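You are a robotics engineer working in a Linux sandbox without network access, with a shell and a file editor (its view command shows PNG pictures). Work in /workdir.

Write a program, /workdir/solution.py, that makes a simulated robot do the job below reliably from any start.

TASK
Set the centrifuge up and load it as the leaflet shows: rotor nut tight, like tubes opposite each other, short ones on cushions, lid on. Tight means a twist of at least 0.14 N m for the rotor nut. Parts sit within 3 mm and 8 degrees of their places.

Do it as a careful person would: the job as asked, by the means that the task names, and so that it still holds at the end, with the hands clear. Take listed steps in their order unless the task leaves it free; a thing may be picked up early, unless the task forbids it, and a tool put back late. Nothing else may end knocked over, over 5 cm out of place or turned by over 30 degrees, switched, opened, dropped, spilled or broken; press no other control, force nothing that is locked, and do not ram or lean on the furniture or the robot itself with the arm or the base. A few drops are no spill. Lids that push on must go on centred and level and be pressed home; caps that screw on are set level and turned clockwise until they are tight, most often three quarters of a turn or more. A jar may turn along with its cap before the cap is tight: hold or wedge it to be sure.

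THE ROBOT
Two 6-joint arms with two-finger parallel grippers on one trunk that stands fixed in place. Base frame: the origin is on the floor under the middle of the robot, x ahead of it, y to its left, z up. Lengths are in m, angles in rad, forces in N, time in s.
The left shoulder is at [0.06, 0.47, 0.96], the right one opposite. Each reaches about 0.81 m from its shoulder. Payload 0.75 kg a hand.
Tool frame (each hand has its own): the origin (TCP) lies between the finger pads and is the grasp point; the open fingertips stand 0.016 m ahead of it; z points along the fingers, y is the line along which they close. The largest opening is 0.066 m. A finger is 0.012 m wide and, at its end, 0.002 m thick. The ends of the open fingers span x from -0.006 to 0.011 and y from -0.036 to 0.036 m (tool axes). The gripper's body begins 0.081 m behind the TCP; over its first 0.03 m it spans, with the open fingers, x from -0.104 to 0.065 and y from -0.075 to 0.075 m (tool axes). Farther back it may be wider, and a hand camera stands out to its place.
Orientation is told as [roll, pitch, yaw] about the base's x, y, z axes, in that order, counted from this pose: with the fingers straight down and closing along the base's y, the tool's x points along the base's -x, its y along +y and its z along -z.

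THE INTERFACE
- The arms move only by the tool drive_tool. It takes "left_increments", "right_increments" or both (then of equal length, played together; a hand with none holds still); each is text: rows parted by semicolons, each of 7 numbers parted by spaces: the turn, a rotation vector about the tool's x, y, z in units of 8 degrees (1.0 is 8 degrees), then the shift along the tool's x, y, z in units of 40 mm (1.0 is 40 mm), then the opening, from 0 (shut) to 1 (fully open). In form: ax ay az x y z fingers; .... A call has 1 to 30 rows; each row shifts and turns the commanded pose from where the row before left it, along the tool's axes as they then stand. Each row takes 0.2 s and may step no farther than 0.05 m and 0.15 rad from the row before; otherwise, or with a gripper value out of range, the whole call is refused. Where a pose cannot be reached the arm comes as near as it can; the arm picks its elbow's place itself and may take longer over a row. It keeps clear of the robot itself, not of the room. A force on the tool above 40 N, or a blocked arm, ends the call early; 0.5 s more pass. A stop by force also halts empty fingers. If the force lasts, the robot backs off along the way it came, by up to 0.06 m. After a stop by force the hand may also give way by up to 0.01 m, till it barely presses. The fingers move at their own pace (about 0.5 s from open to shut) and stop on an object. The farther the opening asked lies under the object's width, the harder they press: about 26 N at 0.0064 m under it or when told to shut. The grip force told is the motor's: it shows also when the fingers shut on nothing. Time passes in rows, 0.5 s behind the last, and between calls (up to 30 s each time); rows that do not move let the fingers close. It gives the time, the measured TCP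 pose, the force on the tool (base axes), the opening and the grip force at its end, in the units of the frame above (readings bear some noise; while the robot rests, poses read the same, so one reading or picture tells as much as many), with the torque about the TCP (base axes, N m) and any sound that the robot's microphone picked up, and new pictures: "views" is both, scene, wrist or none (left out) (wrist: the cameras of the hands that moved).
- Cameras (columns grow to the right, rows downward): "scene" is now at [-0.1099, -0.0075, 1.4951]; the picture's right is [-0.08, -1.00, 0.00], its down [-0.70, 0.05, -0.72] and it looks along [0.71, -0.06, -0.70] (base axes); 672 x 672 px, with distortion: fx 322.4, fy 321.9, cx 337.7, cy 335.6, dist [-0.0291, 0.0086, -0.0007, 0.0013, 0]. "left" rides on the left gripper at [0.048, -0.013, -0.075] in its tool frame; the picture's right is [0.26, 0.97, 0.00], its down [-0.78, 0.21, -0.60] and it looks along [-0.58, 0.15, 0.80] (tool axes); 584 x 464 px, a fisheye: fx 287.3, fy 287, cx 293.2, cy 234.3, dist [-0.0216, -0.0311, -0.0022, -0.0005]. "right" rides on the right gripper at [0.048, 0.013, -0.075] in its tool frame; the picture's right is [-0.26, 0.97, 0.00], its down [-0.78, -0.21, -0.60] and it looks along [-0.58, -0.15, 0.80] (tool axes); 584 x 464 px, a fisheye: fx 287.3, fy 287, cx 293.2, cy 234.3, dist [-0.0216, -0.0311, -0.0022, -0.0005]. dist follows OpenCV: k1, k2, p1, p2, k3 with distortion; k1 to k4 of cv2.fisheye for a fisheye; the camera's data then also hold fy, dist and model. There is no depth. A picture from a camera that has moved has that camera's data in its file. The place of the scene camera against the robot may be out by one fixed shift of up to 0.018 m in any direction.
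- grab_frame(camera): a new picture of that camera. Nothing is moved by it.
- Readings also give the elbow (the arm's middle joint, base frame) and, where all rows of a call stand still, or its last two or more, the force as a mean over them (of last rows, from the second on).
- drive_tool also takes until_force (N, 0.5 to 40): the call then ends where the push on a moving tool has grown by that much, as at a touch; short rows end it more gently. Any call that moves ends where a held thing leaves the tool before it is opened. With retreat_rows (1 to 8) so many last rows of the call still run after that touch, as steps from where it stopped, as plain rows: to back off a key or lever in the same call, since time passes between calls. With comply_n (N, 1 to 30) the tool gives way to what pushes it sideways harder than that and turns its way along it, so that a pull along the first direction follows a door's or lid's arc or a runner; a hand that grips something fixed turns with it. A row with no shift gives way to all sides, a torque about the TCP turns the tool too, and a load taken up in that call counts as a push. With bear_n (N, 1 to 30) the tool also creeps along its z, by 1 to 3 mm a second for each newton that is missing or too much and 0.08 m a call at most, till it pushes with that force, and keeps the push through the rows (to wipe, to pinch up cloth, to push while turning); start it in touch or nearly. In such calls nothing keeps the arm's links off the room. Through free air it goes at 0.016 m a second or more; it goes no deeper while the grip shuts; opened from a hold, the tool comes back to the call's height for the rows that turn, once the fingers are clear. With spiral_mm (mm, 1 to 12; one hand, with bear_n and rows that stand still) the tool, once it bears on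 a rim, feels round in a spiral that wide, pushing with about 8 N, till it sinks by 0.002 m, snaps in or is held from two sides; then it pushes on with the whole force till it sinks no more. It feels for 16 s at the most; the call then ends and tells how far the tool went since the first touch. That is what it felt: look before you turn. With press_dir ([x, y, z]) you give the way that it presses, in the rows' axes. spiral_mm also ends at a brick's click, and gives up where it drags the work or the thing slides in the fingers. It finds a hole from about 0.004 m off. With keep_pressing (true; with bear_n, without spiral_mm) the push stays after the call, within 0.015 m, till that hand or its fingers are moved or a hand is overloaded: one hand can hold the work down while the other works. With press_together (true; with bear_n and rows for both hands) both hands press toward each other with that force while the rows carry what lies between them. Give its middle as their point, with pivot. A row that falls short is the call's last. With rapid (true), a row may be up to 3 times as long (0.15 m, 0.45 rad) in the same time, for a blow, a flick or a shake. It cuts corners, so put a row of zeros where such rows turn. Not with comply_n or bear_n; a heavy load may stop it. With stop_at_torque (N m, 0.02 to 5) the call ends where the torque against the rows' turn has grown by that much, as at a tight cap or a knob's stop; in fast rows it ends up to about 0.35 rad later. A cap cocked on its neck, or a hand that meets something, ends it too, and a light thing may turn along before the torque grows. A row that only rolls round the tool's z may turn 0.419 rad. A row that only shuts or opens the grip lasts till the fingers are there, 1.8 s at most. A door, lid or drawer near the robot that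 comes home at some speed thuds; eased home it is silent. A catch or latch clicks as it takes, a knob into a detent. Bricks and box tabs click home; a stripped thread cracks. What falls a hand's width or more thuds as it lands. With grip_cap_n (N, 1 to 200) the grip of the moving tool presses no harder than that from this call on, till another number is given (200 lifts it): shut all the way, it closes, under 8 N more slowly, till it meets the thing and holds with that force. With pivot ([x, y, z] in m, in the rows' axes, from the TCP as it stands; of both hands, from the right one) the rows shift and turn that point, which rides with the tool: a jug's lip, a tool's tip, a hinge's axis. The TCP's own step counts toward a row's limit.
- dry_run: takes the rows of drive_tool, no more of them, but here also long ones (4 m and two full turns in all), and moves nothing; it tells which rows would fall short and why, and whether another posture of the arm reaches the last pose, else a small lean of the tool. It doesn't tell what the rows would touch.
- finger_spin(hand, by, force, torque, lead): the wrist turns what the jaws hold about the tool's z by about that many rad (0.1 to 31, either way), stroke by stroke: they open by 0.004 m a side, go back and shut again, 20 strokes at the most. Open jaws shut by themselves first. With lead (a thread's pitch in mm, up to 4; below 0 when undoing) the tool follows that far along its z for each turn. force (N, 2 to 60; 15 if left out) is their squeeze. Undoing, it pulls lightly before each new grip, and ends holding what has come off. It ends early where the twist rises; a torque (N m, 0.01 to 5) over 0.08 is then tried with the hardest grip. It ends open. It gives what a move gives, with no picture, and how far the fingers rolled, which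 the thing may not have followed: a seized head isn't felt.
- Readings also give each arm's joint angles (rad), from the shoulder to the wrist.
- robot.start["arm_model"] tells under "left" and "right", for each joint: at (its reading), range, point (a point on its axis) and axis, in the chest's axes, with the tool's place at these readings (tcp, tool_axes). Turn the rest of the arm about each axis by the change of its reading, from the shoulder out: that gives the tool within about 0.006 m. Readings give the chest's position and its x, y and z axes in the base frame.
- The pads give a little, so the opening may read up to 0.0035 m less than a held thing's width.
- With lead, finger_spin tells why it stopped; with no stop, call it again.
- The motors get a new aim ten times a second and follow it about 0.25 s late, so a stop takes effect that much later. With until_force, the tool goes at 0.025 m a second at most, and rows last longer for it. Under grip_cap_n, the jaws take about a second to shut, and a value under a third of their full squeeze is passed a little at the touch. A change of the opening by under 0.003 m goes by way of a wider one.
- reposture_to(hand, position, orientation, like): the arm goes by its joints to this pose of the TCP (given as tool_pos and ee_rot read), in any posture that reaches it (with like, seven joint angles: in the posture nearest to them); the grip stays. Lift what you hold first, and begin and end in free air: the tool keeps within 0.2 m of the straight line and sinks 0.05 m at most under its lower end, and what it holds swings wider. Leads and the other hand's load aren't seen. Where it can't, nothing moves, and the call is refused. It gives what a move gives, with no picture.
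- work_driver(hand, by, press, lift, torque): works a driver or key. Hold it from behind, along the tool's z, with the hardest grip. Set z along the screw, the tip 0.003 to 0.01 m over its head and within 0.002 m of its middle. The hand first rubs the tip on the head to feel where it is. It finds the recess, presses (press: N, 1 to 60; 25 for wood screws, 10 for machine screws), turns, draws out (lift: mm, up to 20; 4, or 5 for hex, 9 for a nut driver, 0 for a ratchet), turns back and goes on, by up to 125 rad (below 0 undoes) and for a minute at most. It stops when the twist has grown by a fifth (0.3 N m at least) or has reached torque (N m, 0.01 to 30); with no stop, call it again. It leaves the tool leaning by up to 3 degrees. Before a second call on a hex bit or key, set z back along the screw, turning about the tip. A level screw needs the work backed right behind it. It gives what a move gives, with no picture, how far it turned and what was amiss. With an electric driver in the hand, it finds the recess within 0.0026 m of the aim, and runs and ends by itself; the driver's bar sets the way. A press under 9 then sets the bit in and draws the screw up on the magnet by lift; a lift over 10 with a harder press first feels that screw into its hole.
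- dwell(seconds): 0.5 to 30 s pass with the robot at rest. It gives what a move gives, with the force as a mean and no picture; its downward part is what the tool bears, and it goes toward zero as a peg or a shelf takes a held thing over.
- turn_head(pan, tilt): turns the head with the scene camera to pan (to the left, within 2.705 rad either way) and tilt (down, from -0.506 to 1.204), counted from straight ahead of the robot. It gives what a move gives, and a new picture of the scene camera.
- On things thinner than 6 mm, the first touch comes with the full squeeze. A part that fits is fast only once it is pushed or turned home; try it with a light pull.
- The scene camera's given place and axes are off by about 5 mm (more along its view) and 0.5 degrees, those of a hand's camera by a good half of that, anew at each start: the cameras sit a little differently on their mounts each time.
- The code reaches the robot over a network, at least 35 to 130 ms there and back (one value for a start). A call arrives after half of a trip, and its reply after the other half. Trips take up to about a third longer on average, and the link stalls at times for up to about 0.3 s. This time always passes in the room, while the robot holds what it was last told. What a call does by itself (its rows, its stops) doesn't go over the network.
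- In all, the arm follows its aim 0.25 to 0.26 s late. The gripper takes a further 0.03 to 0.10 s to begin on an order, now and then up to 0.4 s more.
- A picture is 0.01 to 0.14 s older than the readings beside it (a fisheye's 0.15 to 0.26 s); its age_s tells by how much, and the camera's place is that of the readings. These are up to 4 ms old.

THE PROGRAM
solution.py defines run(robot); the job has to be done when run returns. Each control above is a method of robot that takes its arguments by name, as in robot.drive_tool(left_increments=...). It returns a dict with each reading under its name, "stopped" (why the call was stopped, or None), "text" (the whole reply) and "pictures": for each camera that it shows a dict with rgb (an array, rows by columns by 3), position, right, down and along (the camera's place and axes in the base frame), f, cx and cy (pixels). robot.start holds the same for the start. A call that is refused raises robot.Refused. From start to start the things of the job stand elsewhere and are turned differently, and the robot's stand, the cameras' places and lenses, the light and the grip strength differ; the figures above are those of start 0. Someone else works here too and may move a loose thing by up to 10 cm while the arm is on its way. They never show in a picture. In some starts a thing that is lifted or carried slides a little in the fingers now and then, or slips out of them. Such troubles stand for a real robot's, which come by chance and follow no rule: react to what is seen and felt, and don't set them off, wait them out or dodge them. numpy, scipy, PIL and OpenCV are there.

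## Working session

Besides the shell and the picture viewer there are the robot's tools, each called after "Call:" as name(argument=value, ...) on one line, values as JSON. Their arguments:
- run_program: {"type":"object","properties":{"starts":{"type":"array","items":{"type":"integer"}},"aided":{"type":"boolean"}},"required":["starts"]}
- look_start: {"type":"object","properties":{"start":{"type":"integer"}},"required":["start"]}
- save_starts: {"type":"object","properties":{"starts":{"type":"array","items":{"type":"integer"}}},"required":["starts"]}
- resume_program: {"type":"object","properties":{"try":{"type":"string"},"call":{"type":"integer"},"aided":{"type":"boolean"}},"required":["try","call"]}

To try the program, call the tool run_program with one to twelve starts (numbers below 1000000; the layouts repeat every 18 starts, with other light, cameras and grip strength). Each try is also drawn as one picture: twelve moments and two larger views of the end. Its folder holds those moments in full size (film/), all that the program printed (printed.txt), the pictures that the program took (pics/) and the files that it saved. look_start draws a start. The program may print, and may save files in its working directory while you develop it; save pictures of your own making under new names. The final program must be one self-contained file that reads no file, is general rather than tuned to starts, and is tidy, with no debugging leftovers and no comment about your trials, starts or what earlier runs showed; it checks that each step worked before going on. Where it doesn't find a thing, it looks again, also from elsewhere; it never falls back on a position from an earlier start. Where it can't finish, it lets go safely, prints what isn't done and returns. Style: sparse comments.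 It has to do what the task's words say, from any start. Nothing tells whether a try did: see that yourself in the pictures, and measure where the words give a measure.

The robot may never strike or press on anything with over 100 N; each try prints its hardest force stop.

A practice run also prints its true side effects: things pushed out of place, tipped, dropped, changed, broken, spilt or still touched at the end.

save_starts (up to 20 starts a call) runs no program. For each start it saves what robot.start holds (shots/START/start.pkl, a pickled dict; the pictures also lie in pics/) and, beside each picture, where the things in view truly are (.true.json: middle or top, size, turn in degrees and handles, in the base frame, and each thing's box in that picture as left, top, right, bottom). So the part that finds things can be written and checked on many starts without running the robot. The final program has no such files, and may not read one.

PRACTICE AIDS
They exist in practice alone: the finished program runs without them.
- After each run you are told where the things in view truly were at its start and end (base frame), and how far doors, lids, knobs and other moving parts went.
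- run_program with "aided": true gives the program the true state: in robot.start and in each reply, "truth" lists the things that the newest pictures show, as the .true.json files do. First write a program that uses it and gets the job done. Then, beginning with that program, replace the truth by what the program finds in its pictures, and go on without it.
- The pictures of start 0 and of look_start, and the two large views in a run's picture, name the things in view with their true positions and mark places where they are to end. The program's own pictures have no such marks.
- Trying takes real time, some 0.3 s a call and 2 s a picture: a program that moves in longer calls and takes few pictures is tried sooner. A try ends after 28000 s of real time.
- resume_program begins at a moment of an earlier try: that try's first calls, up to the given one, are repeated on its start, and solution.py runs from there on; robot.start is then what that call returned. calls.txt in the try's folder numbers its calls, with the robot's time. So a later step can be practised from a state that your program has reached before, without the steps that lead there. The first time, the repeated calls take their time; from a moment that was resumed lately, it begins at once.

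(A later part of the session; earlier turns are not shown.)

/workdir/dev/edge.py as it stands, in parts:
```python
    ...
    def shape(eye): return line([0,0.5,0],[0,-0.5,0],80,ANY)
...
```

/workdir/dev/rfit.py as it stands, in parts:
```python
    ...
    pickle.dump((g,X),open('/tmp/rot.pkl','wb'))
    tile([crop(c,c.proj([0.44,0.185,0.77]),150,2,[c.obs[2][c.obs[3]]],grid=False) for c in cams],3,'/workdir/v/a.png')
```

Call:
run_program(starts=[200,201,202,203,204,205,206,207,208,209,210,211], aided=false)

```text
start 200: the program ran to its end; ended at 1195 s after 878 calls; force stops 0; side effects: none; picture: runs/035_start200/film.png
truly, at the start (base frame, m): centrifuge middle [0.435, 0.057, 0.794], turned -94.0 degrees; damper ring middle [0.619, 0.264, 0.745], turned 121.0 degrees; rotor middle [0.415, 0.384, 0.767], turned -90.0 degrees; tube sleeve middle [0.696, 0.525, 0.773], turned -141.0 degrees; yellow-capped tube middle [0.563, -0.155, 0.785], turned -90.0 degrees; tube sleeve middle [0.547, 0.354, 0.777], turned -121.0 degrees; purple-capped tube middle [0.563, -0.275, 0.785], turned -90.0 degrees; tube sleeve middle [0.61, 0.512, 0.773], turned -96.0 degrees; tube cushion middle [0.304, 0.31, 0.754], turned -64.0 degrees; short green-capped tube middle [0.74, -0.263, 0.771], turned -4.0 degrees; tube sleeve middle [0.647, 0.029, 0.773], turned 36.0 degrees; yellow-capped tube middle [0.563, -0.235, 0.785], turned -90.0 degrees; tube sleeve middle [0.382, 0.498, 0.773], turned 94.0 degrees; purple-capped tube middle [0.563, -0.195, 0.785], turned -90.0 degrees; tube sleeve middle [0.269, 0.369, 0.777], turned -142.0 degrees; tube cushion middle [0.594, 0.449, 0.75], turned 143.0 degrees
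truly, at the end (base frame, m): centrifuge middle [0.412, 0.061, 0.794], turned -97.0 degrees; rotor middle [0.436, 0.058, 0.815], turned -155.0 degrees; tube sleeve middle [0.442, 0.122, 0.806], turned 158.0 degrees; yellow-capped tube middle [0.441, 0.115, 0.816], turned -49.0 degrees; tube sleeve middle [0.431, -0.006, 0.806], turned -73.0 degrees; purple-capped tube middle [0.484, 0.025, 0.816], turned -85.0 degrees; tube sleeve middle [0.379, 0.031, 0.806], turned -131.0 degrees; short green-capped tube middle [0.389, 0.036, 0.824], turned 56.0 degrees; tube sleeve middle [0.494, 0.085, 0.806], turned -138.0 degrees; yellow-capped tube middle [0.432, 0.001, 0.815], turned -5.0 degrees; tube sleeve middle [0.489, 0.021, 0.806], turned -89.0 degrees; purple-capped tube middle [0.389, 0.091, 0.816], turned -116.0 degrees; tube sleeve middle [0.384, 0.094, 0.806], turned -68.0 degrees; short green-capped tube middle [0.484, 0.08, 0.824], turned 116.0 degrees; centrifuge lid middle [0.437, 0.057, 0.864], turned -172.0 degrees; rotor nut middle [0.437, 0.058, 0.841], turned 93.0 degrees
The centrifuge is set up and loaded.

start 201: the program ran to its end; ended at 1280 s after 938 calls; force stops 0; side effects: none; picture: runs/035_start201/film.png
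truly, at the start (base frame, m): centrifuge middle [0.435, -0.13, 0.794], turned -90.0 degrees; damper ring middle [0.653, 0.078, 0.745], turned -50.0 degrees; rotor middle [0.44, 0.185, 0.767], turned -90.0 degrees; tube sleeve middle [0.608, 0.264, 0.773], turned -68.0 degrees; yellow-capped tube middle [0.557, -0.357, 0.785], turned -90.0 degrees; tube sleeve middle [0.372, 0.337, 0.773], turned 32.0 degrees; purple-capped tube middle [0.557, -0.477, 0.785], turned -90.0 degrees; tube sleeve middle [0.629, -0.139, 0.773], turned -74.0 degrees; tube cushion middle [0.342, 0.069, 0.754], turned 12.0 degrees; short green-capped tube middle [0.71, -0.414, 0.771], turned 99.0 degrees; tube sleeve middle [0.641, 0.001, 0.773], turned -75.0 degrees; yellow-capped tube middle [0.557, -0.437, 0.785], turned -90.0 degrees; tube sleeve middle [0.432, 0.018, 0.773], turned -46.0 degrees; purple-capped tube middle [0.557, -0.397, 0.785], turned -90.0 degrees; tube sleeve middle [0.663, 0.143, 0.773], turned -123.0 degrees; tube cushion middle [0.482, 0.323, 0.75], turned 71.0 degrees
truly, at the end (base frame, m): centrifuge middle [0.435, -0.13, 0.794], turned -90.0 degrees; rotor middle [0.46, -0.13, 0.815], turned 154.0 degrees; tube sleeve middle [0.403, -0.102, 0.806], turned -148.0 degrees; yellow-capped tube middle [0.413, -0.162, 0.815], turned -29.0 degrees; tube sleeve middle [0.456, -0.066, 0.806], turned -106.0 degrees; purple-capped tube middle [0.456, -0.073, 0.815], turned -144.0 degrees; tube sleeve middle [0.464, -0.194, 0.806], turned -29.0 degrees; short green-capped tube middle [0.413, -0.107, 0.824], turned 116.0 degrees; tube sleeve middle [0.513, -0.094, 0.806], turned 70.0 degrees; yellow-capped tube middle [0.508, -0.098, 0.815], turned 63.0 degrees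; tube sleeve middle [0.517, -0.158, 0.806], turned 37.0 degrees; purple-capped tube middle [0.464, -0.187, 0.815], turned -39.0 degrees; tube sleeve middle [0.407, -0.165, 0.806], turned -91.0 degrees; short green-capped tube middle [0.507, -0.153, 0.824], turned -56.0 degrees; centrifuge lid middle [0.46, -0.129, 0.864], turned -75.0 degrees; rotor nut middle [0.46, -0.13, 0.841], turned 135.0 degrees
the fingers missed the sleeve
the lid does not sit right
The centrifuge is set up and loaded.

start 202: the program ran to its end; ended at 1093 s after 808 calls; force stops 0; side effects: none; picture: runs/035_start202/film.png
truly, at the start (base frame, m): centrifuge middle [0.415, 0.069, 0.794], turned -87.0 degrees; damper ring middle [0.4, 0.561, 0.745], turned -174.0 degrees; rotor middle [0.449, 0.376, 0.767], turned 175.0 degrees; tube sleeve middle [0.653, 0.302, 0.773], turned 148.0 degrees; yellow-capped tube middle [0.563, -0.148, 0.785], turned -89.0 degrees; tube sleeve middle [0.763, 0.432, 0.773], turned -41.0 degrees; purple-capped tube middle [0.565, -0.268, 0.785], turned -89.0 degrees; tube sleeve middle [0.639, 0.18, 0.773], turned -163.0 degrees; tube cushion middle [0.293, 0.425, 0.754], turned 20.0 degrees; short green-capped tube middle [0.627, -0.286, 0.771], turned 33.0 degrees; tube sleeve middle [0.651, -0.016, 0.773], turned 33.0 degrees; yellow-capped tube middle [0.564, -0.228, 0.785], turned -89.0 degrees; tube sleeve middle [0.269, 0.373, 0.773], turned -163.0 degrees; purple-capped tube middle [0.563, -0.188, 0.785], turned -89.0 degrees; tube sleeve middle [0.661, 0.356, 0.773], turned 130.0 degrees; tube cushion middle [0.469, 0.22, 0.75], turned -77.0 degrees
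truly, at the end (base frame, m): centrifuge middle [0.415, 0.069, 0.794], turned -86.0 degrees; rotor middle [0.44, 0.07, 0.815], turned 156.0 degrees; tube sleeve middle [0.492, 0.107, 0.806], turned 58.0 degrees; yellow-capped tube middle [0.434, 0.127, 0.815], turned -29.0 degrees; tube sleeve middle [0.382, 0.097, 0.806], turned -80.0 degrees; purple-capped tube middle [0.387, 0.094, 0.815], turned -117.0 degrees; tube sleeve middle [0.433, 0.134, 0.806], turned -178.0 degrees; short green-capped tube middle [0.482, 0.101, 0.824], turned 86.0 degrees; tube sleeve middle [0.446, 0.007, 0.806], turned 40.0 degrees; yellow-capped tube middle [0.445, 0.013, 0.815], turned -138.0 degrees; tube sleeve middle [0.498, 0.044, 0.806], turned 144.0 degrees; purple-capped tube middle [0.492, 0.046, 0.815], turned -75.0 degrees; tube sleeve middle [0.388, 0.033, 0.806], turned 124.0 degrees; short green-capped tube middle [0.397, 0.04, 0.824], turned -87.0 degrees; centrifuge lid middle [0.441, 0.07, 0.864], turned 35.0 degrees; rotor nut middle [0.44, 0.07, 0.841], turned 18.0 degrees
The centrifuge is set up and loaded.

start 203: the program ran to its end; ended at 1158 s after 807 calls; force stops 0; side effects: none; picture: runs/035_start203/film.png
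truly, at the start (base frame, m): centrifuge middle [0.423, -0.047, 0.794], turned -87.0 degrees; damper ring middle [0.66, 0.316, 0.745], turned -91.0 degrees; rotor middle [0.387, 0.403, 0.765], turned -29.0 degrees; tube sleeve middle [0.424, 0.187, 0.777], turned -139.0 degrees; yellow-capped tube middle [0.563, -0.255, 0.785], turned -90.0 degrees; tube sleeve middle [0.682, 0.45, 0.773], turned 142.0 degrees; purple-capped tube middle [0.563, -0.375, 0.785], turned -90.0 degrees; tube sleeve middle [0.268, 0.255, 0.773], turned 107.0 degrees; tube cushion middle [0.55, 0.395, 0.75], turned -23.0 degrees; short green-capped tube middle [0.718, -0.274, 0.771], turned 65.0 degrees; tube sleeve middle [0.607, 0.328, 0.773], turned -42.0 degrees; yellow-capped tube middle [0.563, -0.335, 0.785], turned -90.0 degrees; tube sleeve middle [0.635, 0.205, 0.773], turned 32.0 degrees; purple-capped tube middle [0.563, -0.295, 0.785], turned -90.0 degrees; tube sleeve middle [0.622, -0.063, 0.773], turned -21.0 degrees; tube cushion middle [0.52, 0.176, 0.754], turned 75.0 degrees
truly, at the end (base frame, m): centrifuge middle [0.405, -0.045, 0.794], turned -86.0 degrees; rotor middle [0.43, -0.044, 0.815], turned 153.0 degrees; tube sleeve middle [0.426, 0.02, 0.806], turned -67.0 degrees; yellow-capped tube middle [0.379, -0.018, 0.815], turned -106.0 degrees; tube sleeve middle [0.483, -0.009, 0.806], turned 9.0 degrees; purple-capped tube middle [0.478, -0.012, 0.815], turned 69.0 degrees; tube sleeve middle [0.487, -0.072, 0.806], turned 173.0 degrees; short green-capped tube middle [0.433, -0.096, 0.824], turned 118.0 degrees; tube sleeve middle [0.433, -0.108, 0.806], turned -133.0 degrees; yellow-capped tube middle [0.481, -0.069, 0.815], turned 10.0 degrees;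 tube sleeve middle [0.376, -0.079, 0.806], turned 15.0 degrees; purple-capped tube middle [0.382, -0.075, 0.815], turned -132.0 degrees; tube sleeve middle [0.373, -0.015, 0.806], turned -83.0 degrees; short green-capped tube middle [0.426, 0.008, 0.824], turned 20.0 degrees; centrifuge lid middle [0.431, -0.043, 0.864], turned -70.0 degrees; rotor nut middle [0.43, -0.043, 0.841], turned 93.0 degrees
The centrifuge is set up and loaded.

start 204: the program ran to its end; ended at 1116 s after 790 calls; force stops 0; side effects: none; picture: runs/035_start204/film.png
truly, at the start (base frame, m): centrifuge middle [0.407, 0.069, 0.794], turned -89.0 degrees; damper ring middle [0.617, 0.248, 0.745], turned 155.0 degrees; rotor middle [0.443, 0.407, 0.767], turned -173.0 degrees; tube sleeve middle [0.6, 0.521, 0.773], turned -1.0 degrees; yellow-capped tube middle [0.569, -0.154, 0.785], turned -94.0 degrees; tube sleeve middle [0.628, 0.178, 0.773], turned -138.0 degrees; purple-capped tube middle [0.561, -0.274, 0.785], turned -94.0 degrees; tube sleeve middle [0.327, 0.465, 0.777], turned 172.0 degrees; tube cushion middle [0.315, 0.264, 0.754], turned 110.0 degrees; short green-capped tube middle [0.504, -0.401, 0.771], turned -90.0 degrees; tube sleeve middle [0.27, 0.366, 0.773], turned 76.0 degrees; yellow-capped tube middle [0.564, -0.234, 0.785], turned -94.0 degrees; tube sleeve middle [0.267, 0.309, 0.773], turned 91.0 degrees; purple-capped tube middle [0.567, -0.194, 0.785], turned -94.0 degrees; tube sleeve middle [0.643, 0.359, 0.773], turned -51.0 degrees; tube cushion middle [0.437, 0.55, 0.75], turned 106.0 degrees
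truly, at the end (base frame, m): centrifuge middle [0.407, 0.069, 0.794], turned -89.0 degrees; rotor middle [0.432, 0.07, 0.815], turned 152.0 degrees; tube sleeve middle [0.378, 0.036, 0.806], turned 13.0 degrees; yellow-capped tube middle [0.431, 0.127, 0.815], turned -52.0 degrees; tube sleeve middle [0.376, 0.1, 0.806], turned -147.0 degrees; purple-capped tube middle [0.382, 0.097, 0.815], turned 12.0 degrees; tube sleeve middle [0.434, 0.006, 0.806], turned -129.0 degrees; short green-capped tube middle [0.477, 0.097, 0.824], turned -83.0 degrees; tube sleeve middle [0.487, 0.103, 0.806], turned -116.0 degrees; yellow-capped tube middle [0.434, 0.012, 0.816], turned -122.0 degrees; tube sleeve middle [0.488, 0.039, 0.806], turned 2.0 degrees; purple-capped tube middle [0.483, 0.042, 0.815], turned -30.0 degrees; tube sleeve middle [0.43, 0.134, 0.806], turned -112.0 degrees; short green-capped tube middle [0.388, 0.042, 0.824], turned -48.0 degrees; centrifuge lid middle [0.434, 0.069, 0.864], turned 27.0 degrees; rotor nut middle [0.432, 0.07, 0.841], turned 104.0 degrees
The centrifuge is set up and loaded.

start 205: the program ran to its end; ended at 1085 s after 802 calls; force stops 0; side effects: none; picture: runs/035_start205/film.png
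truly, at the start (base frame, m): centrifuge middle [0.418, 0.011, 0.794], turned -92.0 degrees; damper ring middle [0.258, 0.35, 0.745], turned 110.0 degrees; rotor middle [0.44, 0.335, 0.767], turned -90.0 degrees; tube sleeve middle [0.338, 0.477, 0.773], turned -174.0 degrees; yellow-capped tube middle [0.563, -0.205, 0.785], turned -90.0 degrees; tube sleeve middle [0.672, 0.315, 0.773], turned 0.0 degrees; purple-capped tube middle [0.563, -0.325, 0.785], turned -90.0 degrees; tube sleeve middle [0.616, 0.045, 0.773], turned -65.0 degrees; tube cushion middle [0.633, 0.296, 0.75], turned -47.0 degrees; short green-capped tube middle [0.657, -0.074, 0.771], turned -44.0 degrees; tube sleeve middle [0.604, 0.416, 0.773], turned 31.0 degrees; yellow-capped tube middle [0.563, -0.285, 0.785], turned -90.0 degrees; tube sleeve middle [0.417, 0.215, 0.777], turned -115.0 degrees; purple-capped tube middle [0.563, -0.245, 0.785], turned -90.0 degrees; tube sleeve middle [0.563, 0.205, 0.777], turned -90.0 degrees; tube cushion middle [0.647, 0.378, 0.75], turned 141.0 degrees
truly, at the end (base frame, m): centrifuge middle [0.397, 0.012, 0.794], turned -93.0 degrees; rotor middle [0.422, 0.011, 0.815], turned 149.0 degrees; tube sleeve middle [0.423, 0.074, 0.806], turned 28.0 degrees; yellow-capped tube middle [0.423, 0.068, 0.815], turned -42.0 degrees; tube sleeve middle [0.366, -0.02, 0.806], turned -3.0 degrees; purple-capped tube middle [0.471, -0.019, 0.815], turned 4.0 degrees; tube sleeve middle [0.368, 0.044, 0.806], turned -49.0 degrees; short green-capped tube middle [0.376, -0.015, 0.824], turned -33.0 degrees; tube sleeve middle [0.42, -0.053, 0.806], turned 70.0 degrees; yellow-capped tube middle [0.421, -0.047, 0.815], turned 10.0 degrees; tube sleeve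 middle [0.476, -0.023, 0.806], turned -123.0 degrees; purple-capped tube middle [0.373, 0.04, 0.815], turned -109.0 degrees; tube sleeve middle [0.478, 0.041, 0.806], turned -178.0 degrees; short green-capped tube middle [0.468, 0.036, 0.824], turned -66.0 degrees; centrifuge lid middle [0.423, 0.01, 0.864], turned -92.0 degrees; rotor nut middle [0.422, 0.011, 0.841], turned 176.0 degrees
The centrifuge is set up and loaded.

start 206: the program ran to its end; ended at 1252 s after 880 calls; force stops 0; side effects: none; picture: runs/035_start206/film.png
truly, at the start (base frame, m): centrifuge middle [0.423, -0.015, 0.794], turned -87.0 degrees; damper ring middle [0.565, 0.503, 0.745], turned -7.0 degrees; rotor middle [0.44, 0.285, 0.767], turned -90.0 degrees; tube sleeve middle [0.651, 0.138, 0.773], turned -103.0 degrees; yellow-capped tube middle [0.555, -0.228, 0.785], turned -87.0 degrees; tube sleeve middle [0.439, 0.149, 0.777], turned -8.0 degrees; purple-capped tube middle [0.561, -0.348, 0.785], turned -87.0 degrees; tube sleeve middle [0.537, 0.169, 0.777], turned 119.0 degrees; tube cushion middle [0.261, 0.22, 0.75], turned 29.0 degrees; short green-capped tube middle [0.541, -0.549, 0.771], turned -114.0 degrees; tube sleeve middle [0.616, 0.192, 0.773], turned 167.0 degrees; yellow-capped tube middle [0.559, -0.308, 0.785], turned -87.0 degrees; tube sleeve middle [0.607, 0.33, 0.773], turned -84.0 degrees; purple-capped tube middle [0.557, -0.268, 0.785], turned -87.0 degrees; tube sleeve middle [0.517, 0.433, 0.773], turned 31.0 degrees; short green-capped tube middle [0.62, -0.163, 0.771], turned 143.0 degrees
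truly, at the end (base frame, m): centrifuge middle [0.422, -0.016, 0.794], turned -87.0 degrees; rotor middle [0.447, -0.015, 0.815], turned 150.0 degrees; tube sleeve middle [0.392, -0.047, 0.806], turned -90.0 degrees; yellow-capped tube middle [0.397, 0.013, 0.815], turned -93.0 degrees; tube sleeve middle [0.503, -0.046, 0.806], turned 9.0 degrees; purple-capped tube middle [0.398, -0.043, 0.815], turned 35.0 degrees; tube sleeve middle [0.447, -0.079, 0.806], turned 155.0 degrees; short green-capped tube middle [0.447, 0.038, 0.824], turned -46.0 degrees; tube sleeve middle [0.502, 0.018, 0.806], turned 86.0 degrees; yellow-capped tube middle [0.497, -0.043, 0.816], turned 11.0 degrees; tube sleeve middle [0.447, 0.049, 0.806], turned -177.0 degrees; purple-capped tube middle [0.496, 0.015, 0.815], turned -56.0 degrees; tube sleeve middle [0.391, 0.017, 0.806], turned -111.0 degrees; short green-capped tube middle [0.447, -0.067, 0.824], turned 158.0 degrees; centrifuge lid middle [0.448, -0.014, 0.864], turned -69.0 degrees; rotor nut middle [0.447, -0.015, 0.841], turned -32.0 degrees
The centrifuge is set up and loaded.

start 207: the program ran to its end; ended at 700 s after 402 calls; force stops 0; side effects: none; picture: runs/035_start207/film.png
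truly, at the start (base frame, m): centrifuge middle [0.405, -0.143, 0.794], turned -87.0 degrees; damper ring middle [0.628, -0.034, 0.745], turned -59.0 degrees; rotor middle [0.44, 0.185, 0.767], turned -90.0 degrees; tube sleeve middle [0.34, 0.075, 0.777], turned -112.0 degrees; yellow-capped tube middle [0.563, -0.355, 0.785], turned -90.0 degrees; tube sleeve middle [0.294, 0.131, 0.777], turned 135.0 degrees; purple-capped tube middle [0.563, -0.475, 0.785], turned -90.0 degrees; tube sleeve middle [0.632, 0.066, 0.773], turned 5.0 degrees; tube cushion middle [0.458, 0.329, 0.75], turned -71.0 degrees; short green-capped tube middle [0.66, -0.263, 0.771], turned -81.0 degrees; tube sleeve middle [0.406, 0.333, 0.773], turned -55.0 degrees; yellow-capped tube middle [0.563, -0.435, 0.785], turned -90.0 degrees; tube sleeve middle [0.497, 0.371, 0.773], turned 81.0 degrees; purple-capped tube middle [0.563, -0.395, 0.785], turned -90.0 degrees; tube sleeve middle [0.489, 0.02, 0.773], turned -132.0 degrees; tube cushion middle [0.434, 0.054, 0.754], turned 163.0 degrees
truly, at the end (base frame, m): centrifuge middle [0.376, -0.145, 0.794], turned -86.0 degrees; rotor middle [0.401, -0.144, 0.815], turned 154.0 degrees; tube sleeve middle [0.34, 0.075, 0.777], turned -112.0 degrees; yellow-capped tube middle [0.563, -0.355, 0.785], turned -90.0 degrees; tube sleeve middle [0.294, 0.131, 0.777], turned 135.0 degrees; purple-capped tube middle [0.563, -0.475, 0.785], turned -90.0 degrees; tube sleeve middle [0.632, 0.066, 0.773], turned 5.0 degrees; tube cushion middle [0.458, 0.329, 0.75], turned -71.0 degrees; short green-capped tube middle [0.66, -0.263, 0.771], turned -81.0 degrees; tube sleeve middle [0.406, 0.333, 0.773], turned -55.0 degrees; yellow-capped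 tube middle [0.563, -0.435, 0.785], turned -90.0 degrees; tube sleeve middle [0.497, 0.371, 0.773], turned 81.0 degrees; purple-capped tube middle [0.563, -0.395, 0.785], turned -90.0 degrees; tube sleeve middle [0.489, 0.02, 0.773], turned -132.0 degrees; tube cushion middle [0.434, 0.054, 0.754], turned 163.0 degrees; short green-capped tube middle [0.668, -0.372, 0.771], turned 31.0 degrees
the rotor nut is not where it was
the fingers missed the rotor nut
the fingers missed the rotor nut
no hand can get at the rotor nut
the rotor nut is not where it was
no hand can get at the rotor nut
no grip was found on the rotor nut
no hand can get at the rotor nut
no hand can get at the rotor nut
the rotor nut is not where it was
no hand can get at the rotor nut
Stopped: no hand can get at the rotor nut
Not done: rotor nut, sleeves, cushions, tubes, lid

start 208: the program ran to its end; ended at 316 s after 147 calls; force stops 0; side effects: none; picture: runs/035_start208/film.png
truly, at the start (base frame, m): centrifuge middle [0.418, -0.049, 0.794], turned -89.0 degrees; damper ring middle [0.425, 0.156, 0.749], turned 82.0 degrees; rotor middle [0.44, 0.285, 0.767], turned -90.0 degrees; tube sleeve middle [0.651, 0.319, 0.773], turned 32.0 degrees; yellow-capped tube middle [0.563, -0.255, 0.785], turned -90.0 degrees; tube sleeve middle [0.402, 0.428, 0.773], turned -148.0 degrees; purple-capped tube middle [0.563, -0.375, 0.785], turned -90.0 degrees; tube sleeve middle [0.646, 0.126, 0.773], turned 85.0 degrees; tube cushion middle [0.561, 0.216, 0.754], turned -113.0 degrees; short green-capped tube middle [0.607, -0.4, 0.771], turned -92.0 degrees; tube sleeve middle [0.359, 0.171, 0.777], turned 83.0 degrees; yellow-capped tube middle [0.563, -0.335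, 0.785], turned -90.0 degrees; tube sleeve middle [0.648, 0.26, 0.773], turned 41.0 degrees; purple-capped tube middle [0.563, -0.295, 0.785], turned -90.0 degrees; tube sleeve middle [0.663, -0.098, 0.773], turned 170.0 degrees; tube cushion middle [0.613, 0.417, 0.75], turned -153.0 degrees
truly, at the end (base frame, m): centrifuge middle [0.418, -0.049, 0.794], turned -89.0 degrees; damper ring middle [0.445, 0.206, 0.749], turned 82.0 degrees; rotor middle [0.44, 0.285, 0.767], turned -90.0 degrees; tube sleeve middle [0.651, 0.319, 0.773], turned 32.0 degrees; yellow-capped tube middle [0.563, -0.255, 0.785], turned -90.0 degrees; tube sleeve middle [0.402, 0.428, 0.773], turned -148.0 degrees; purple-capped tube middle [0.563, -0.375, 0.785], turned -90.0 degrees; tube sleeve middle [0.646, 0.126, 0.773], turned 85.0 degrees; tube cushion middle [0.561, 0.216, 0.754], turned -113.0 degrees; short green-capped tube middle [0.607, -0.4, 0.771], turned -92.0 degrees; tube sleeve middle [0.359, 0.171, 0.777], turned 83.0 degrees; yellow-capped tube middle [0.563, -0.335, 0.785], turned -90.0 degrees; tube sleeve middle [0.648, 0.26, 0.773], turned 41.0 degrees; purple-capped tube middle [0.563, -0.295, 0.785], turned -90.0 degrees; tube sleeve middle [0.663, -0.098, 0.773], turned 170.0 degrees; tube cushion middle [0.613, 0.417, 0.75], turned -153.0 degrees
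the damper ring is not where it was
no grip was found on the damper ring
no hand can get at the damper ring
no grip was found on the damper ring
no hand can get at the damper ring
no grip was found on the damper ring
no hand can get at the damper ring
Stopped: the damper ring was not found
Not done: damper ring, rotor, rotor nut, sleeves, cushions, tubes, lid

start 209: the program ran to its end; ended at 1225 s after 896 calls; force stops 0; side effects: none; picture: runs/035_start209/film.png
truly, at the start (base frame, m): centrifuge middle [0.45, 0.056, 0.794], turned -90.0 degrees; damper ring middle [0.7, 0.437, 0.745], turned 109.0 degrees; rotor middle [0.44, 0.385, 0.767], turned -90.0 degrees; tube sleeve middle [0.265, 0.337, 0.773], turned 113.0 degrees; yellow-capped tube middle [0.563, -0.155, 0.785], turned -90.0 degrees; tube sleeve middle [0.308, 0.46, 0.777], turned -46.0 degrees; purple-capped tube middle [0.563, -0.275, 0.785], turned -90.0 degrees; tube sleeve middle [0.358, 0.495, 0.773], turned 143.0 degrees; tube cushion middle [0.309, 0.377, 0.754], turned 8.0 degrees; short green-capped tube middle [0.656, 0.075, 0.771], turned -55.0 degrees; tube sleeve middle [0.625, 0.242, 0.773], turned 108.0 degrees; yellow-capped tube middle [0.563, -0.235, 0.785], turned -90.0 degrees; tube sleeve middle [0.472, 0.216, 0.773], turned 102.0 degrees; purple-capped tube middle [0.563, -0.195, 0.785], turned -90.0 degrees; tube sleeve middle [0.668, -0.048, 0.773], turned -170.0 degrees; tube cushion middle [0.29, 0.254, 0.754], turned -140.0 degrees
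truly, at the end (base frame, m): centrifuge middle [0.425, 0.056, 0.794], turned -93.0 degrees; rotor middle [0.45, 0.055, 0.815], turned -154.0 degrees; tube sleeve middle [0.454, 0.119, 0.806], turned 178.0 degrees; yellow-capped tube middle [0.453, 0.112, 0.815], turned -45.0 degrees; tube sleeve middle [0.507, 0.083, 0.806], turned 117.0 degrees; purple-capped tube middle [0.497, 0.023, 0.815], turned 1.0 degrees; tube sleeve middle [0.503, 0.019, 0.806], turned -1.0 degrees; short green-capped tube middle [0.403, 0.032, 0.824], turned -57.0 degrees; tube sleeve middle [0.392, 0.027, 0.806], turned 118.0 degrees; yellow-capped tube middle [0.446, -0.002, 0.815], turned -125.0 degrees; tube sleeve middle [0.445, -0.009, 0.806], turned -177.0 degrees; purple-capped tube middle [0.402, 0.087, 0.815], turned -38.0 degrees; tube sleeve middle [0.397, 0.091, 0.806], turned 134.0 degrees; short green-capped tube middle [0.497, 0.077, 0.824], turned -3.0 degrees; centrifuge lid middle [0.451, 0.054, 0.864], turned 42.0 degrees; rotor nut middle [0.45, 0.055, 0.841], turned 152.0 degrees
the rotor slipped out of the fingers
the cushion is not where it was
The centrifuge is set up and loaded.

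start 210: the program ran to its end; ended at 1114 s after 801 calls; force stops 0; side effects: none; picture: runs/035_start210/film.png
truly, at the start (base frame, m): centrifuge middle [0.42, -0.052, 0.794], turned -89.0 degrees; damper ring middle [0.465, 0.428, 0.745], turned 14.0 degrees; rotor middle [0.413, 0.264, 0.767], turned -90.0 degrees; tube sleeve middle [0.671, 0.371, 0.773], turned 115.0 degrees; yellow-capped tube middle [0.555, -0.256, 0.785], turned -88.0 degrees; tube sleeve middle [0.636, 0.081, 0.773], turned 87.0 degrees; purple-capped tube middle [0.56, -0.376, 0.785], turned -88.0 degrees; tube sleeve middle [0.627, 0.004, 0.773], turned 100.0 degrees; tube cushion middle [0.52, 0.158, 0.754], turned -122.0 degrees; short green-capped tube middle [0.607, -0.274, 0.771], turned -156.0 degrees; tube sleeve middle [0.651, 0.303, 0.773], turned 87.0 degrees; yellow-capped tube middle [0.558, -0.336, 0.785], turned -88.0 degrees; tube sleeve middle [0.689, 0.232, 0.773], turned -17.0 degrees; purple-capped tube middle [0.556, -0.296, 0.785], turned -88.0 degrees; tube sleeve middle [0.594, 0.353, 0.773], turned 154.0 degrees; tube cushion middle [0.518, 0.226, 0.754], turned -86.0 degrees
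truly, at the end (base frame, m): centrifuge middle [0.4, -0.05, 0.794], turned -88.0 degrees; rotor middle [0.424, -0.049, 0.815], turned 151.0 degrees; tube sleeve middle [0.426, -0.113, 0.806], turned 18.0 degrees; yellow-capped tube middle [0.374, -0.021, 0.815], turned -93.0 degrees; tube sleeve middle [0.37, -0.082, 0.806], turned 115.0 degrees; purple-capped tube middle [0.376, -0.079, 0.815], turned 11.0 degrees; tube sleeve middle [0.423, 0.015, 0.806], turned 111.0 degrees; short green-capped tube middle [0.425, -0.101, 0.824], turned -130.0 degrees; tube sleeve middle [0.368, -0.018, 0.806], turned 24.0 degrees; yellow-capped tube middle [0.475, -0.076, 0.815], turned 5.0 degrees; tube sleeve middle [0.479, -0.015, 0.806], turned -103.0 degrees; purple-capped tube middle [0.474, -0.019, 0.815], turned 77.0 degrees; tube sleeve middle [0.481, -0.079, 0.806], turned 141.0 degrees; short green-capped tube middle [0.423, 0.003, 0.824], turned 31.0 degrees; centrifuge lid middle [0.425, -0.048, 0.864], turned -54.0 degrees; rotor nut middle [0.424, -0.049, 0.841], turned -154.0 degrees
The centrifuge is set up and loaded.

start 211: the program ran to its end; ended at 1265 s after 874 calls; force stops 0; side effects: none; picture: runs/035_start211/film.png
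truly, at the start (base frame, m): centrifuge middle [0.44, -0.052, 0.794], turned -91.0 degrees; damper ring middle [0.302, 0.23, 0.749], turned -5.0 degrees; rotor middle [0.44, 0.285, 0.767], turned -90.0 degrees; tube sleeve middle [0.658, 0.071, 0.773], turned -129.0 degrees; yellow-capped tube middle [0.563, -0.255, 0.785], turned -90.0 degrees; tube sleeve middle [0.488, 0.118, 0.773], turned 10.0 degrees; purple-capped tube middle [0.563, -0.375, 0.785], turned -90.0 degrees; tube sleeve middle [0.675, 0.257, 0.773], turned 172.0 degrees; tube cushion middle [0.441, 0.419, 0.75], turned 76.0 degrees; short green-capped tube middle [0.632, -0.415, 0.771], turned -88.0 degrees; tube sleeve middle [0.322, 0.365, 0.777], turned 80.0 degrees; yellow-capped tube middle [0.563, -0.335, 0.785], turned -90.0 degrees; tube sleeve middle [0.556, 0.442, 0.773], turned -143.0 degrees; purple-capped tube middle [0.563, -0.295, 0.785], turned -90.0 degrees; tube sleeve middle [0.657, -0.013, 0.773], turned 119.0 degrees; tube cushion middle [0.616, 0.096, 0.75], turned -159.0 degrees
truly, at the end (base frame, m): centrifuge middle [0.417, -0.054, 0.794], turned -88.0 degrees; rotor middle [0.442, -0.054, 0.815], turned 150.0 degrees; tube sleeve middle [0.386, -0.086, 0.806], turned -108.0 degrees; yellow-capped tube middle [0.392, -0.025, 0.815], turned -91.0 degrees; tube sleeve middle [0.441, -0.117, 0.806], turned -29.0 degrees; purple-capped tube middle [0.392, -0.082, 0.816], turned 14.0 degrees; tube sleeve middle [0.497, -0.022, 0.806], turned 93.0 degrees; short green-capped tube middle [0.441, -0.106, 0.824], turned -72.0 degrees; tube sleeve middle [0.441, 0.01, 0.806], turned 142.0 degrees; yellow-capped tube middle [0.491, -0.083, 0.816], turned 1.0 degrees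; tube sleeve middle [0.497, -0.086, 0.806], turned -171.0 degrees; purple-capped tube middle [0.492, -0.025, 0.815], turned 65.0 degrees; tube sleeve middle [0.386, -0.021, 0.806], turned -11.0 degrees; short green-capped tube middle [0.442, -0.001, 0.824], turned 168.0 degrees; centrifuge lid middle [0.443, -0.053, 0.864], turned -58.0 degrees; rotor nut middle [0.442, -0.053, 0.841], turned 88.0 degrees
The centrifuge is set up and loaded.
```

View /workdir/runs/035_start208/film.png

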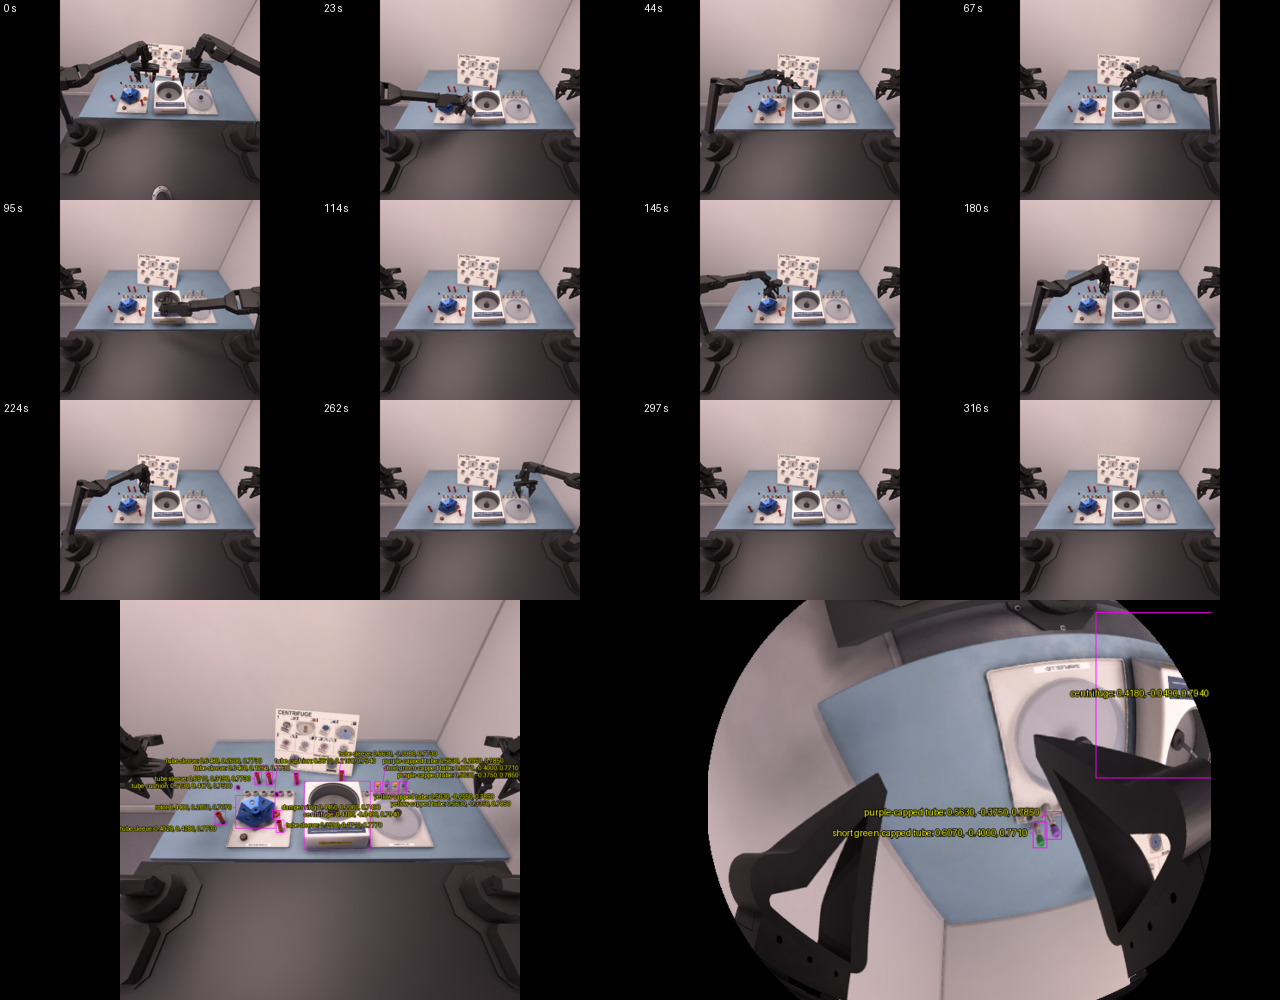

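View /workdir/runs/035_start207/film.png

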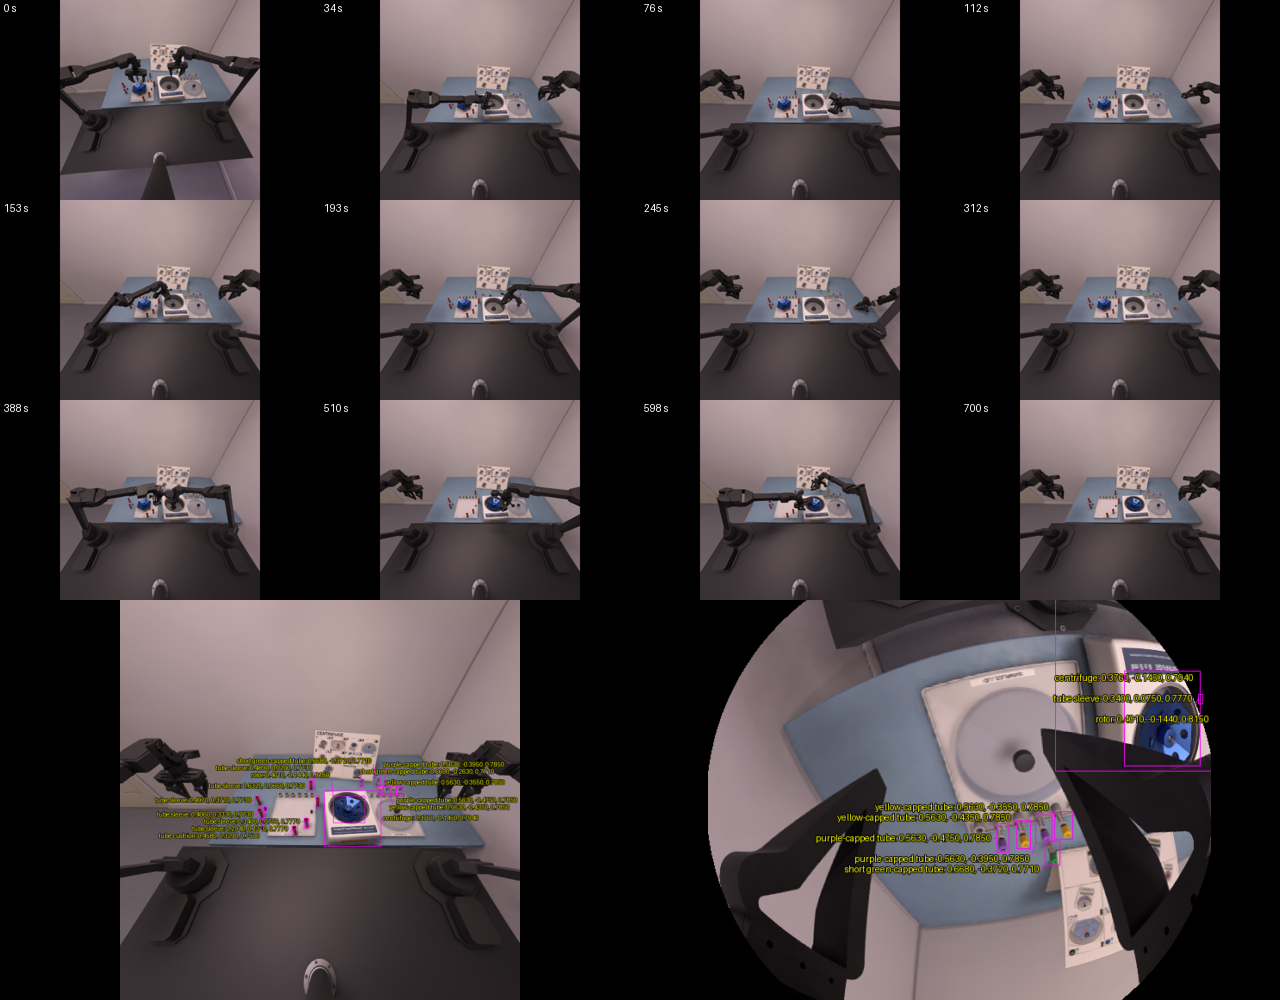

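```bash
cd /workdir; ls runs/035_start208; sed -n '55,147p' runs/035_start208/calls.txt | awk '{printf "%s:%s ", $1, substr($4,1,4)}'; echo; ls runs/035_start208/pics | grep png | tr '\n' ' '; cat runs/035_start208/pics/$(ls runs/035_start208/pics | grep json | tail -1); cat dev/ld.py dev/raw.py dev/rp.py
```

```text
calls.txt
film
film.png
pics
printed.txt
solution.py
55:driv 56:grab 57:driv 58:driv 59:grab 60:driv 61:grab 62:driv 63:driv 64:driv 65:grab 66:driv 67:grab 68:driv 69:grab 70:driv 71:grab 72:driv 73:grab 74:driv 75:grab 76:driv 77:grab 78:driv 79:grab 80:driv 81:grab 82:driv 83:grab 84:driv 85:grab 86:driv 87:grab 88:driv 89:grab 90:driv 91:grab 92:driv 93:grab 94:driv 95:grab 96:driv 97:grab 98:driv 99:grab 100:driv 101:grab 102:driv 103:grab 104:driv 105:grab 106:driv 107:grab 108:driv 109:grab 110:driv 111:grab 112:driv 113:grab 114:driv 115:grab 116:driv 117:grab 118:driv 119:grab 120:driv 121:grab 122:driv 123:grab 124:driv 125:grab 126:driv 127:grab 128:driv 129:grab 130:driv 131:grab 132:driv 133:grab 134:driv 135:grab 136:driv 137:grab 138:driv 139:grab 140:driv 141:grab 142:driv 143:grab 144:driv 145:grab 146:driv 147:grab 
000_left.png 000_right.png 000_scene.png 002_left.png 004_right.png 005_scene.png 007_left.png 010_left.png 014_left.png 017_left.png 021_left.png 024_left.png 028_right.png 031_right.png 035_right.png 039_right.png 043_right.png 046_right.png 048_right.png 051_right.png 053_right.png 055_right.png 058_right.png 062_left.png 065_left.png 067_left.png 069_left.png 072_left.png 076_left.png 078_left.png 083_left.png 085_left.png 088_left.png 090_left.png 092_left.png 095_left.png 097_left.png 100_left.png 102_left.png 104_left.png 107_left.png 109_left.png 111_left.png 114_left.png 116_left.png 118_left.png 120_left.png 123_left.png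 125_left.png 127_left.png 129_scene.png 131_right.png 133_right.png 135_right.png 137_right.png 140_right.png 142_right.png 144_scene.png 146_left.png 148_left.png 150_left.png 152_left.png 155_left.png 157_left.png 159_scene.png 161_right.png 163_right.png 165_right.png 167_right.png 169_right.png 172_right.png 174_scene.png {"position": [-0.1146, 0.0002, 1.4877], "right": [0.0014, -1.0, 0.0], "down": [-0.7512, -0.0011, -0.66], "along": [0.66, 0.001, -0.7512], "f": 351.5, "cx": 337.7, "cy": 335.6, "fy": 351.0, "dist": [-0.0291, 0.0086, -0.0007, 0.0013, 0], "model": "radial", "age_s": 0.044}import glob, os
for f in sorted(glob.glob('/workdir/'+os.environ.get('SRC','src')+'/p*.py'))+['/workdir/dev/dbg.py','/workdir/dev/rec.py']: exec(compile(open(f).read(),f,'exec'))
# raw.py RUN n... : raw pictures at call numbers, upscaled crop
exec(open('/workdir/dev/ld.py').read())
R=records(glob.glob('/workdir/runs/'+sys.argv[1]+'*')[0]); ims=[]
crop=[int(x) for x in os.environ['C'].split(',')] if 'C' in os.environ else None
for n in sys.argv[2:]:
    r=unpack(R[int(n)][2])
    for c,p in (r.get('pictures') or {}).items():
        v=View(p); v.rgb=p['rgb'].astype(np.float32)
        ims.append(draw(v,c=crop[:2],h=crop[2],sc=320/crop[2],text='%s %s'%(n,c),gain=1.3) if crop else draw(v,sc=1.1,text='%s %s'%(n,c),gain=1.3))
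    if os.environ.get('T'):
        for t in r.get('truth') or []:
            if os.environ['T'] in t['name']: print(n,{k:v for k,v in t.items() if k not in('box','handles')})
tile(ims,min(len(ims),3))
exec(open('/workdir/dev/ld.py').read())
def replay(run,snap):
    r=Replayer('/workdir/runs/'+run,snap); LOG['robot']=r; job=thaw('/workdir/runs/%s/snap/%04d.pkl'%(run,snap),r); return job
show=lambda *a:0
snapshot=lambda *a:0
```

```bash
cd /workdir; cat > dev/pp.py <<'EOF'
# pp.py RUN n... : pictures of a run's pics folder, tiled
import sys, glob, cv2, numpy as np, os
run = glob.glob('/workdir/runs/' + sys.argv[1] + '*')[0]; ims = []
sc = float(os.environ.get('S', 0.8)); cols = int(os.environ.get('COLS', 3))
for n in sys.argv[2:]:
    for f in sorted(glob.glob(run + '/pics/%03d_*.png' % int(n))):
        im = cv2.imread(f); im = (255 * (im / 255.) ** (1 / 1.3)).astype(np.uint8)
        if 'scene' not in f: im = im[::-1, ::-1]
        im = cv2.resize(im, None, fx=sc, fy=sc, interpolation=cv2.INTER_CUBIC)
        cv2.putText(im, os.path.basename(f)[:-4], (4, 16), 0, 0.55, (0, 255, 255), 1); ims.append(im)
H = max(i.shape[0] for i in ims); W = max(i.shape[1] for i in ims)
ims = [cv2.copyMakeBorder(i, 0, H - i.shape[0], 0, W - i.shape[1], 0) for i in ims]
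while len(ims) % cols: ims.append(np.zeros_like(ims[0]))
cv2.imwrite(os.environ.get('OUT', '/workdir/v/a.png'), np.vstack([np.hstack(ims[i:i + cols]) for i in range(0, len(ims), cols)]))
EOF
python3 dev/pp.py 035_start208 76 78 83 85 88 90 92 95 97; ls runs/035_start207/pics | grep png | tr '\n' ' ' | sed 's/.png//g'; echo; awk '{printf "%s:%s:%s ", $1, $2, substr($4,1,1)}' runs/035_start207/calls.txt | tr ' ' '\n' | sed -n '290,402p' | tr '\n' ' '
```

```text
000_left 000_right 000_scene 002_left 004_right 005_scene 007_left 010_left 014_left 017_left 019_left 023_left 028_right 032_right 038_right 041_right 045_right 047_right 050_right 052_right 054_right 057_right 059_right 063_left 066_left 068_left 070_left 073_left 110_right 112_right 115_right 119_right 122_right 124_right 136_right 188_right 221_right 223_right 225_right 235_right 236_left 253_right 254_left 258_right 259_left 262_left 264_left 274_left 275_right 291_left 292_right 296_left 297_right 301_right 303_right 312_right 314_right 317_right 326_right 328_right 330_right 333_right 335_right 337_right 339_right 341_left 343_left 345_left 347_left 349_left 352_left 354_scene 356_right 358_right 360_right 362_right 364_right 366_right 368_scene 370_left 372_left 374_left 376_left 378_left 380_left 382_right 385_right 387_right 389_right 391_right 394_right 396_right 398_right 400_right 403_left 405_left 407_left 409_left 411_left 413_left 415_scene 417_right 419_right 421_right 423_right 425_right 427_right 429_scene 431_left 433_left 435_left 437_left 439_left 441_left 
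290:496.1:g 291:499.6:d 292:499.7:g 293:502.9:d 294:503.0:g 295:510.2:d 296:510.4:g 297:512.5:d 298:512.6:g 299:515.7:d 300:515.8:g 301:522.2:d 302:522.3:g 303:526.7:d 304:526.9:g 305:528.9:d 306:529.0:g 307:531.2:d 308:531.3:g 309:534.0:d 310:534.1:g 311:536.3:d 312:536.4:g 313:539.1:d 314:539.2:g 315:544.1:d 316:544.2:g 317:548.1:d 318:548.2:g 319:550.4:d 320:550.5:g 321:552.8:d 322:552.9:g 323:555.1:d 324:555.2:g 325:557.2:d 326:557.3:g 327:560.0:d 328:560.1:g 329:566.1:d 330:566.3:g 331:571.6:d 332:571.7:g 333:574.0:d 334:574.1:g 335:576.8:d 336:576.9:g 337:579.1:d 338:579.3:g 339:583.3:d 340:583.4:g 341:585.7:d 342:585.8:g 343:593.8:d 344:593.9:g 345:598.1:d 346:598.1:g 347:602.0:d 348:602.1:g 349:605.4:d 350:605.5:g 351:608.7:d 352:608.8:g 353:613.8:d 354:617.2:d 355:617.3:g 356:619.4:d 357:619.5:g 358:622.2:d 359:622.3:g 360:628.4:d 361:628.5:g 362:632.9:d 363:633.0:g 364:635.0:d 365:635.2:g 366:637.4:d 367:637.5:g 368:640.1:d 369:640.2:g 370:642.5:d 371:642.6:g 372:644.9:d 373:645.0:g 374:649.6:d 375:649.6:g 376:655.5:d 377:655.6:g 378:657.7:d 379:657.8:g 380:660.0:d 381:660.1:g 382:662.7:d 383:662.8:g 384:665.1:d 385:665.2:g 386:667.8:d 387:667.9:g 388:673.9:d 389:674.0:g 390:678.9:d 391:679.0:g 392:681.2:d 393:681.3:g 394:684.0:d 395:684.0:g 396:686.3:d 397:686.4:g 398:689.9:d 399:690.0:g 400:692.2:d 401:692.3:g 402:700.1:d 
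```

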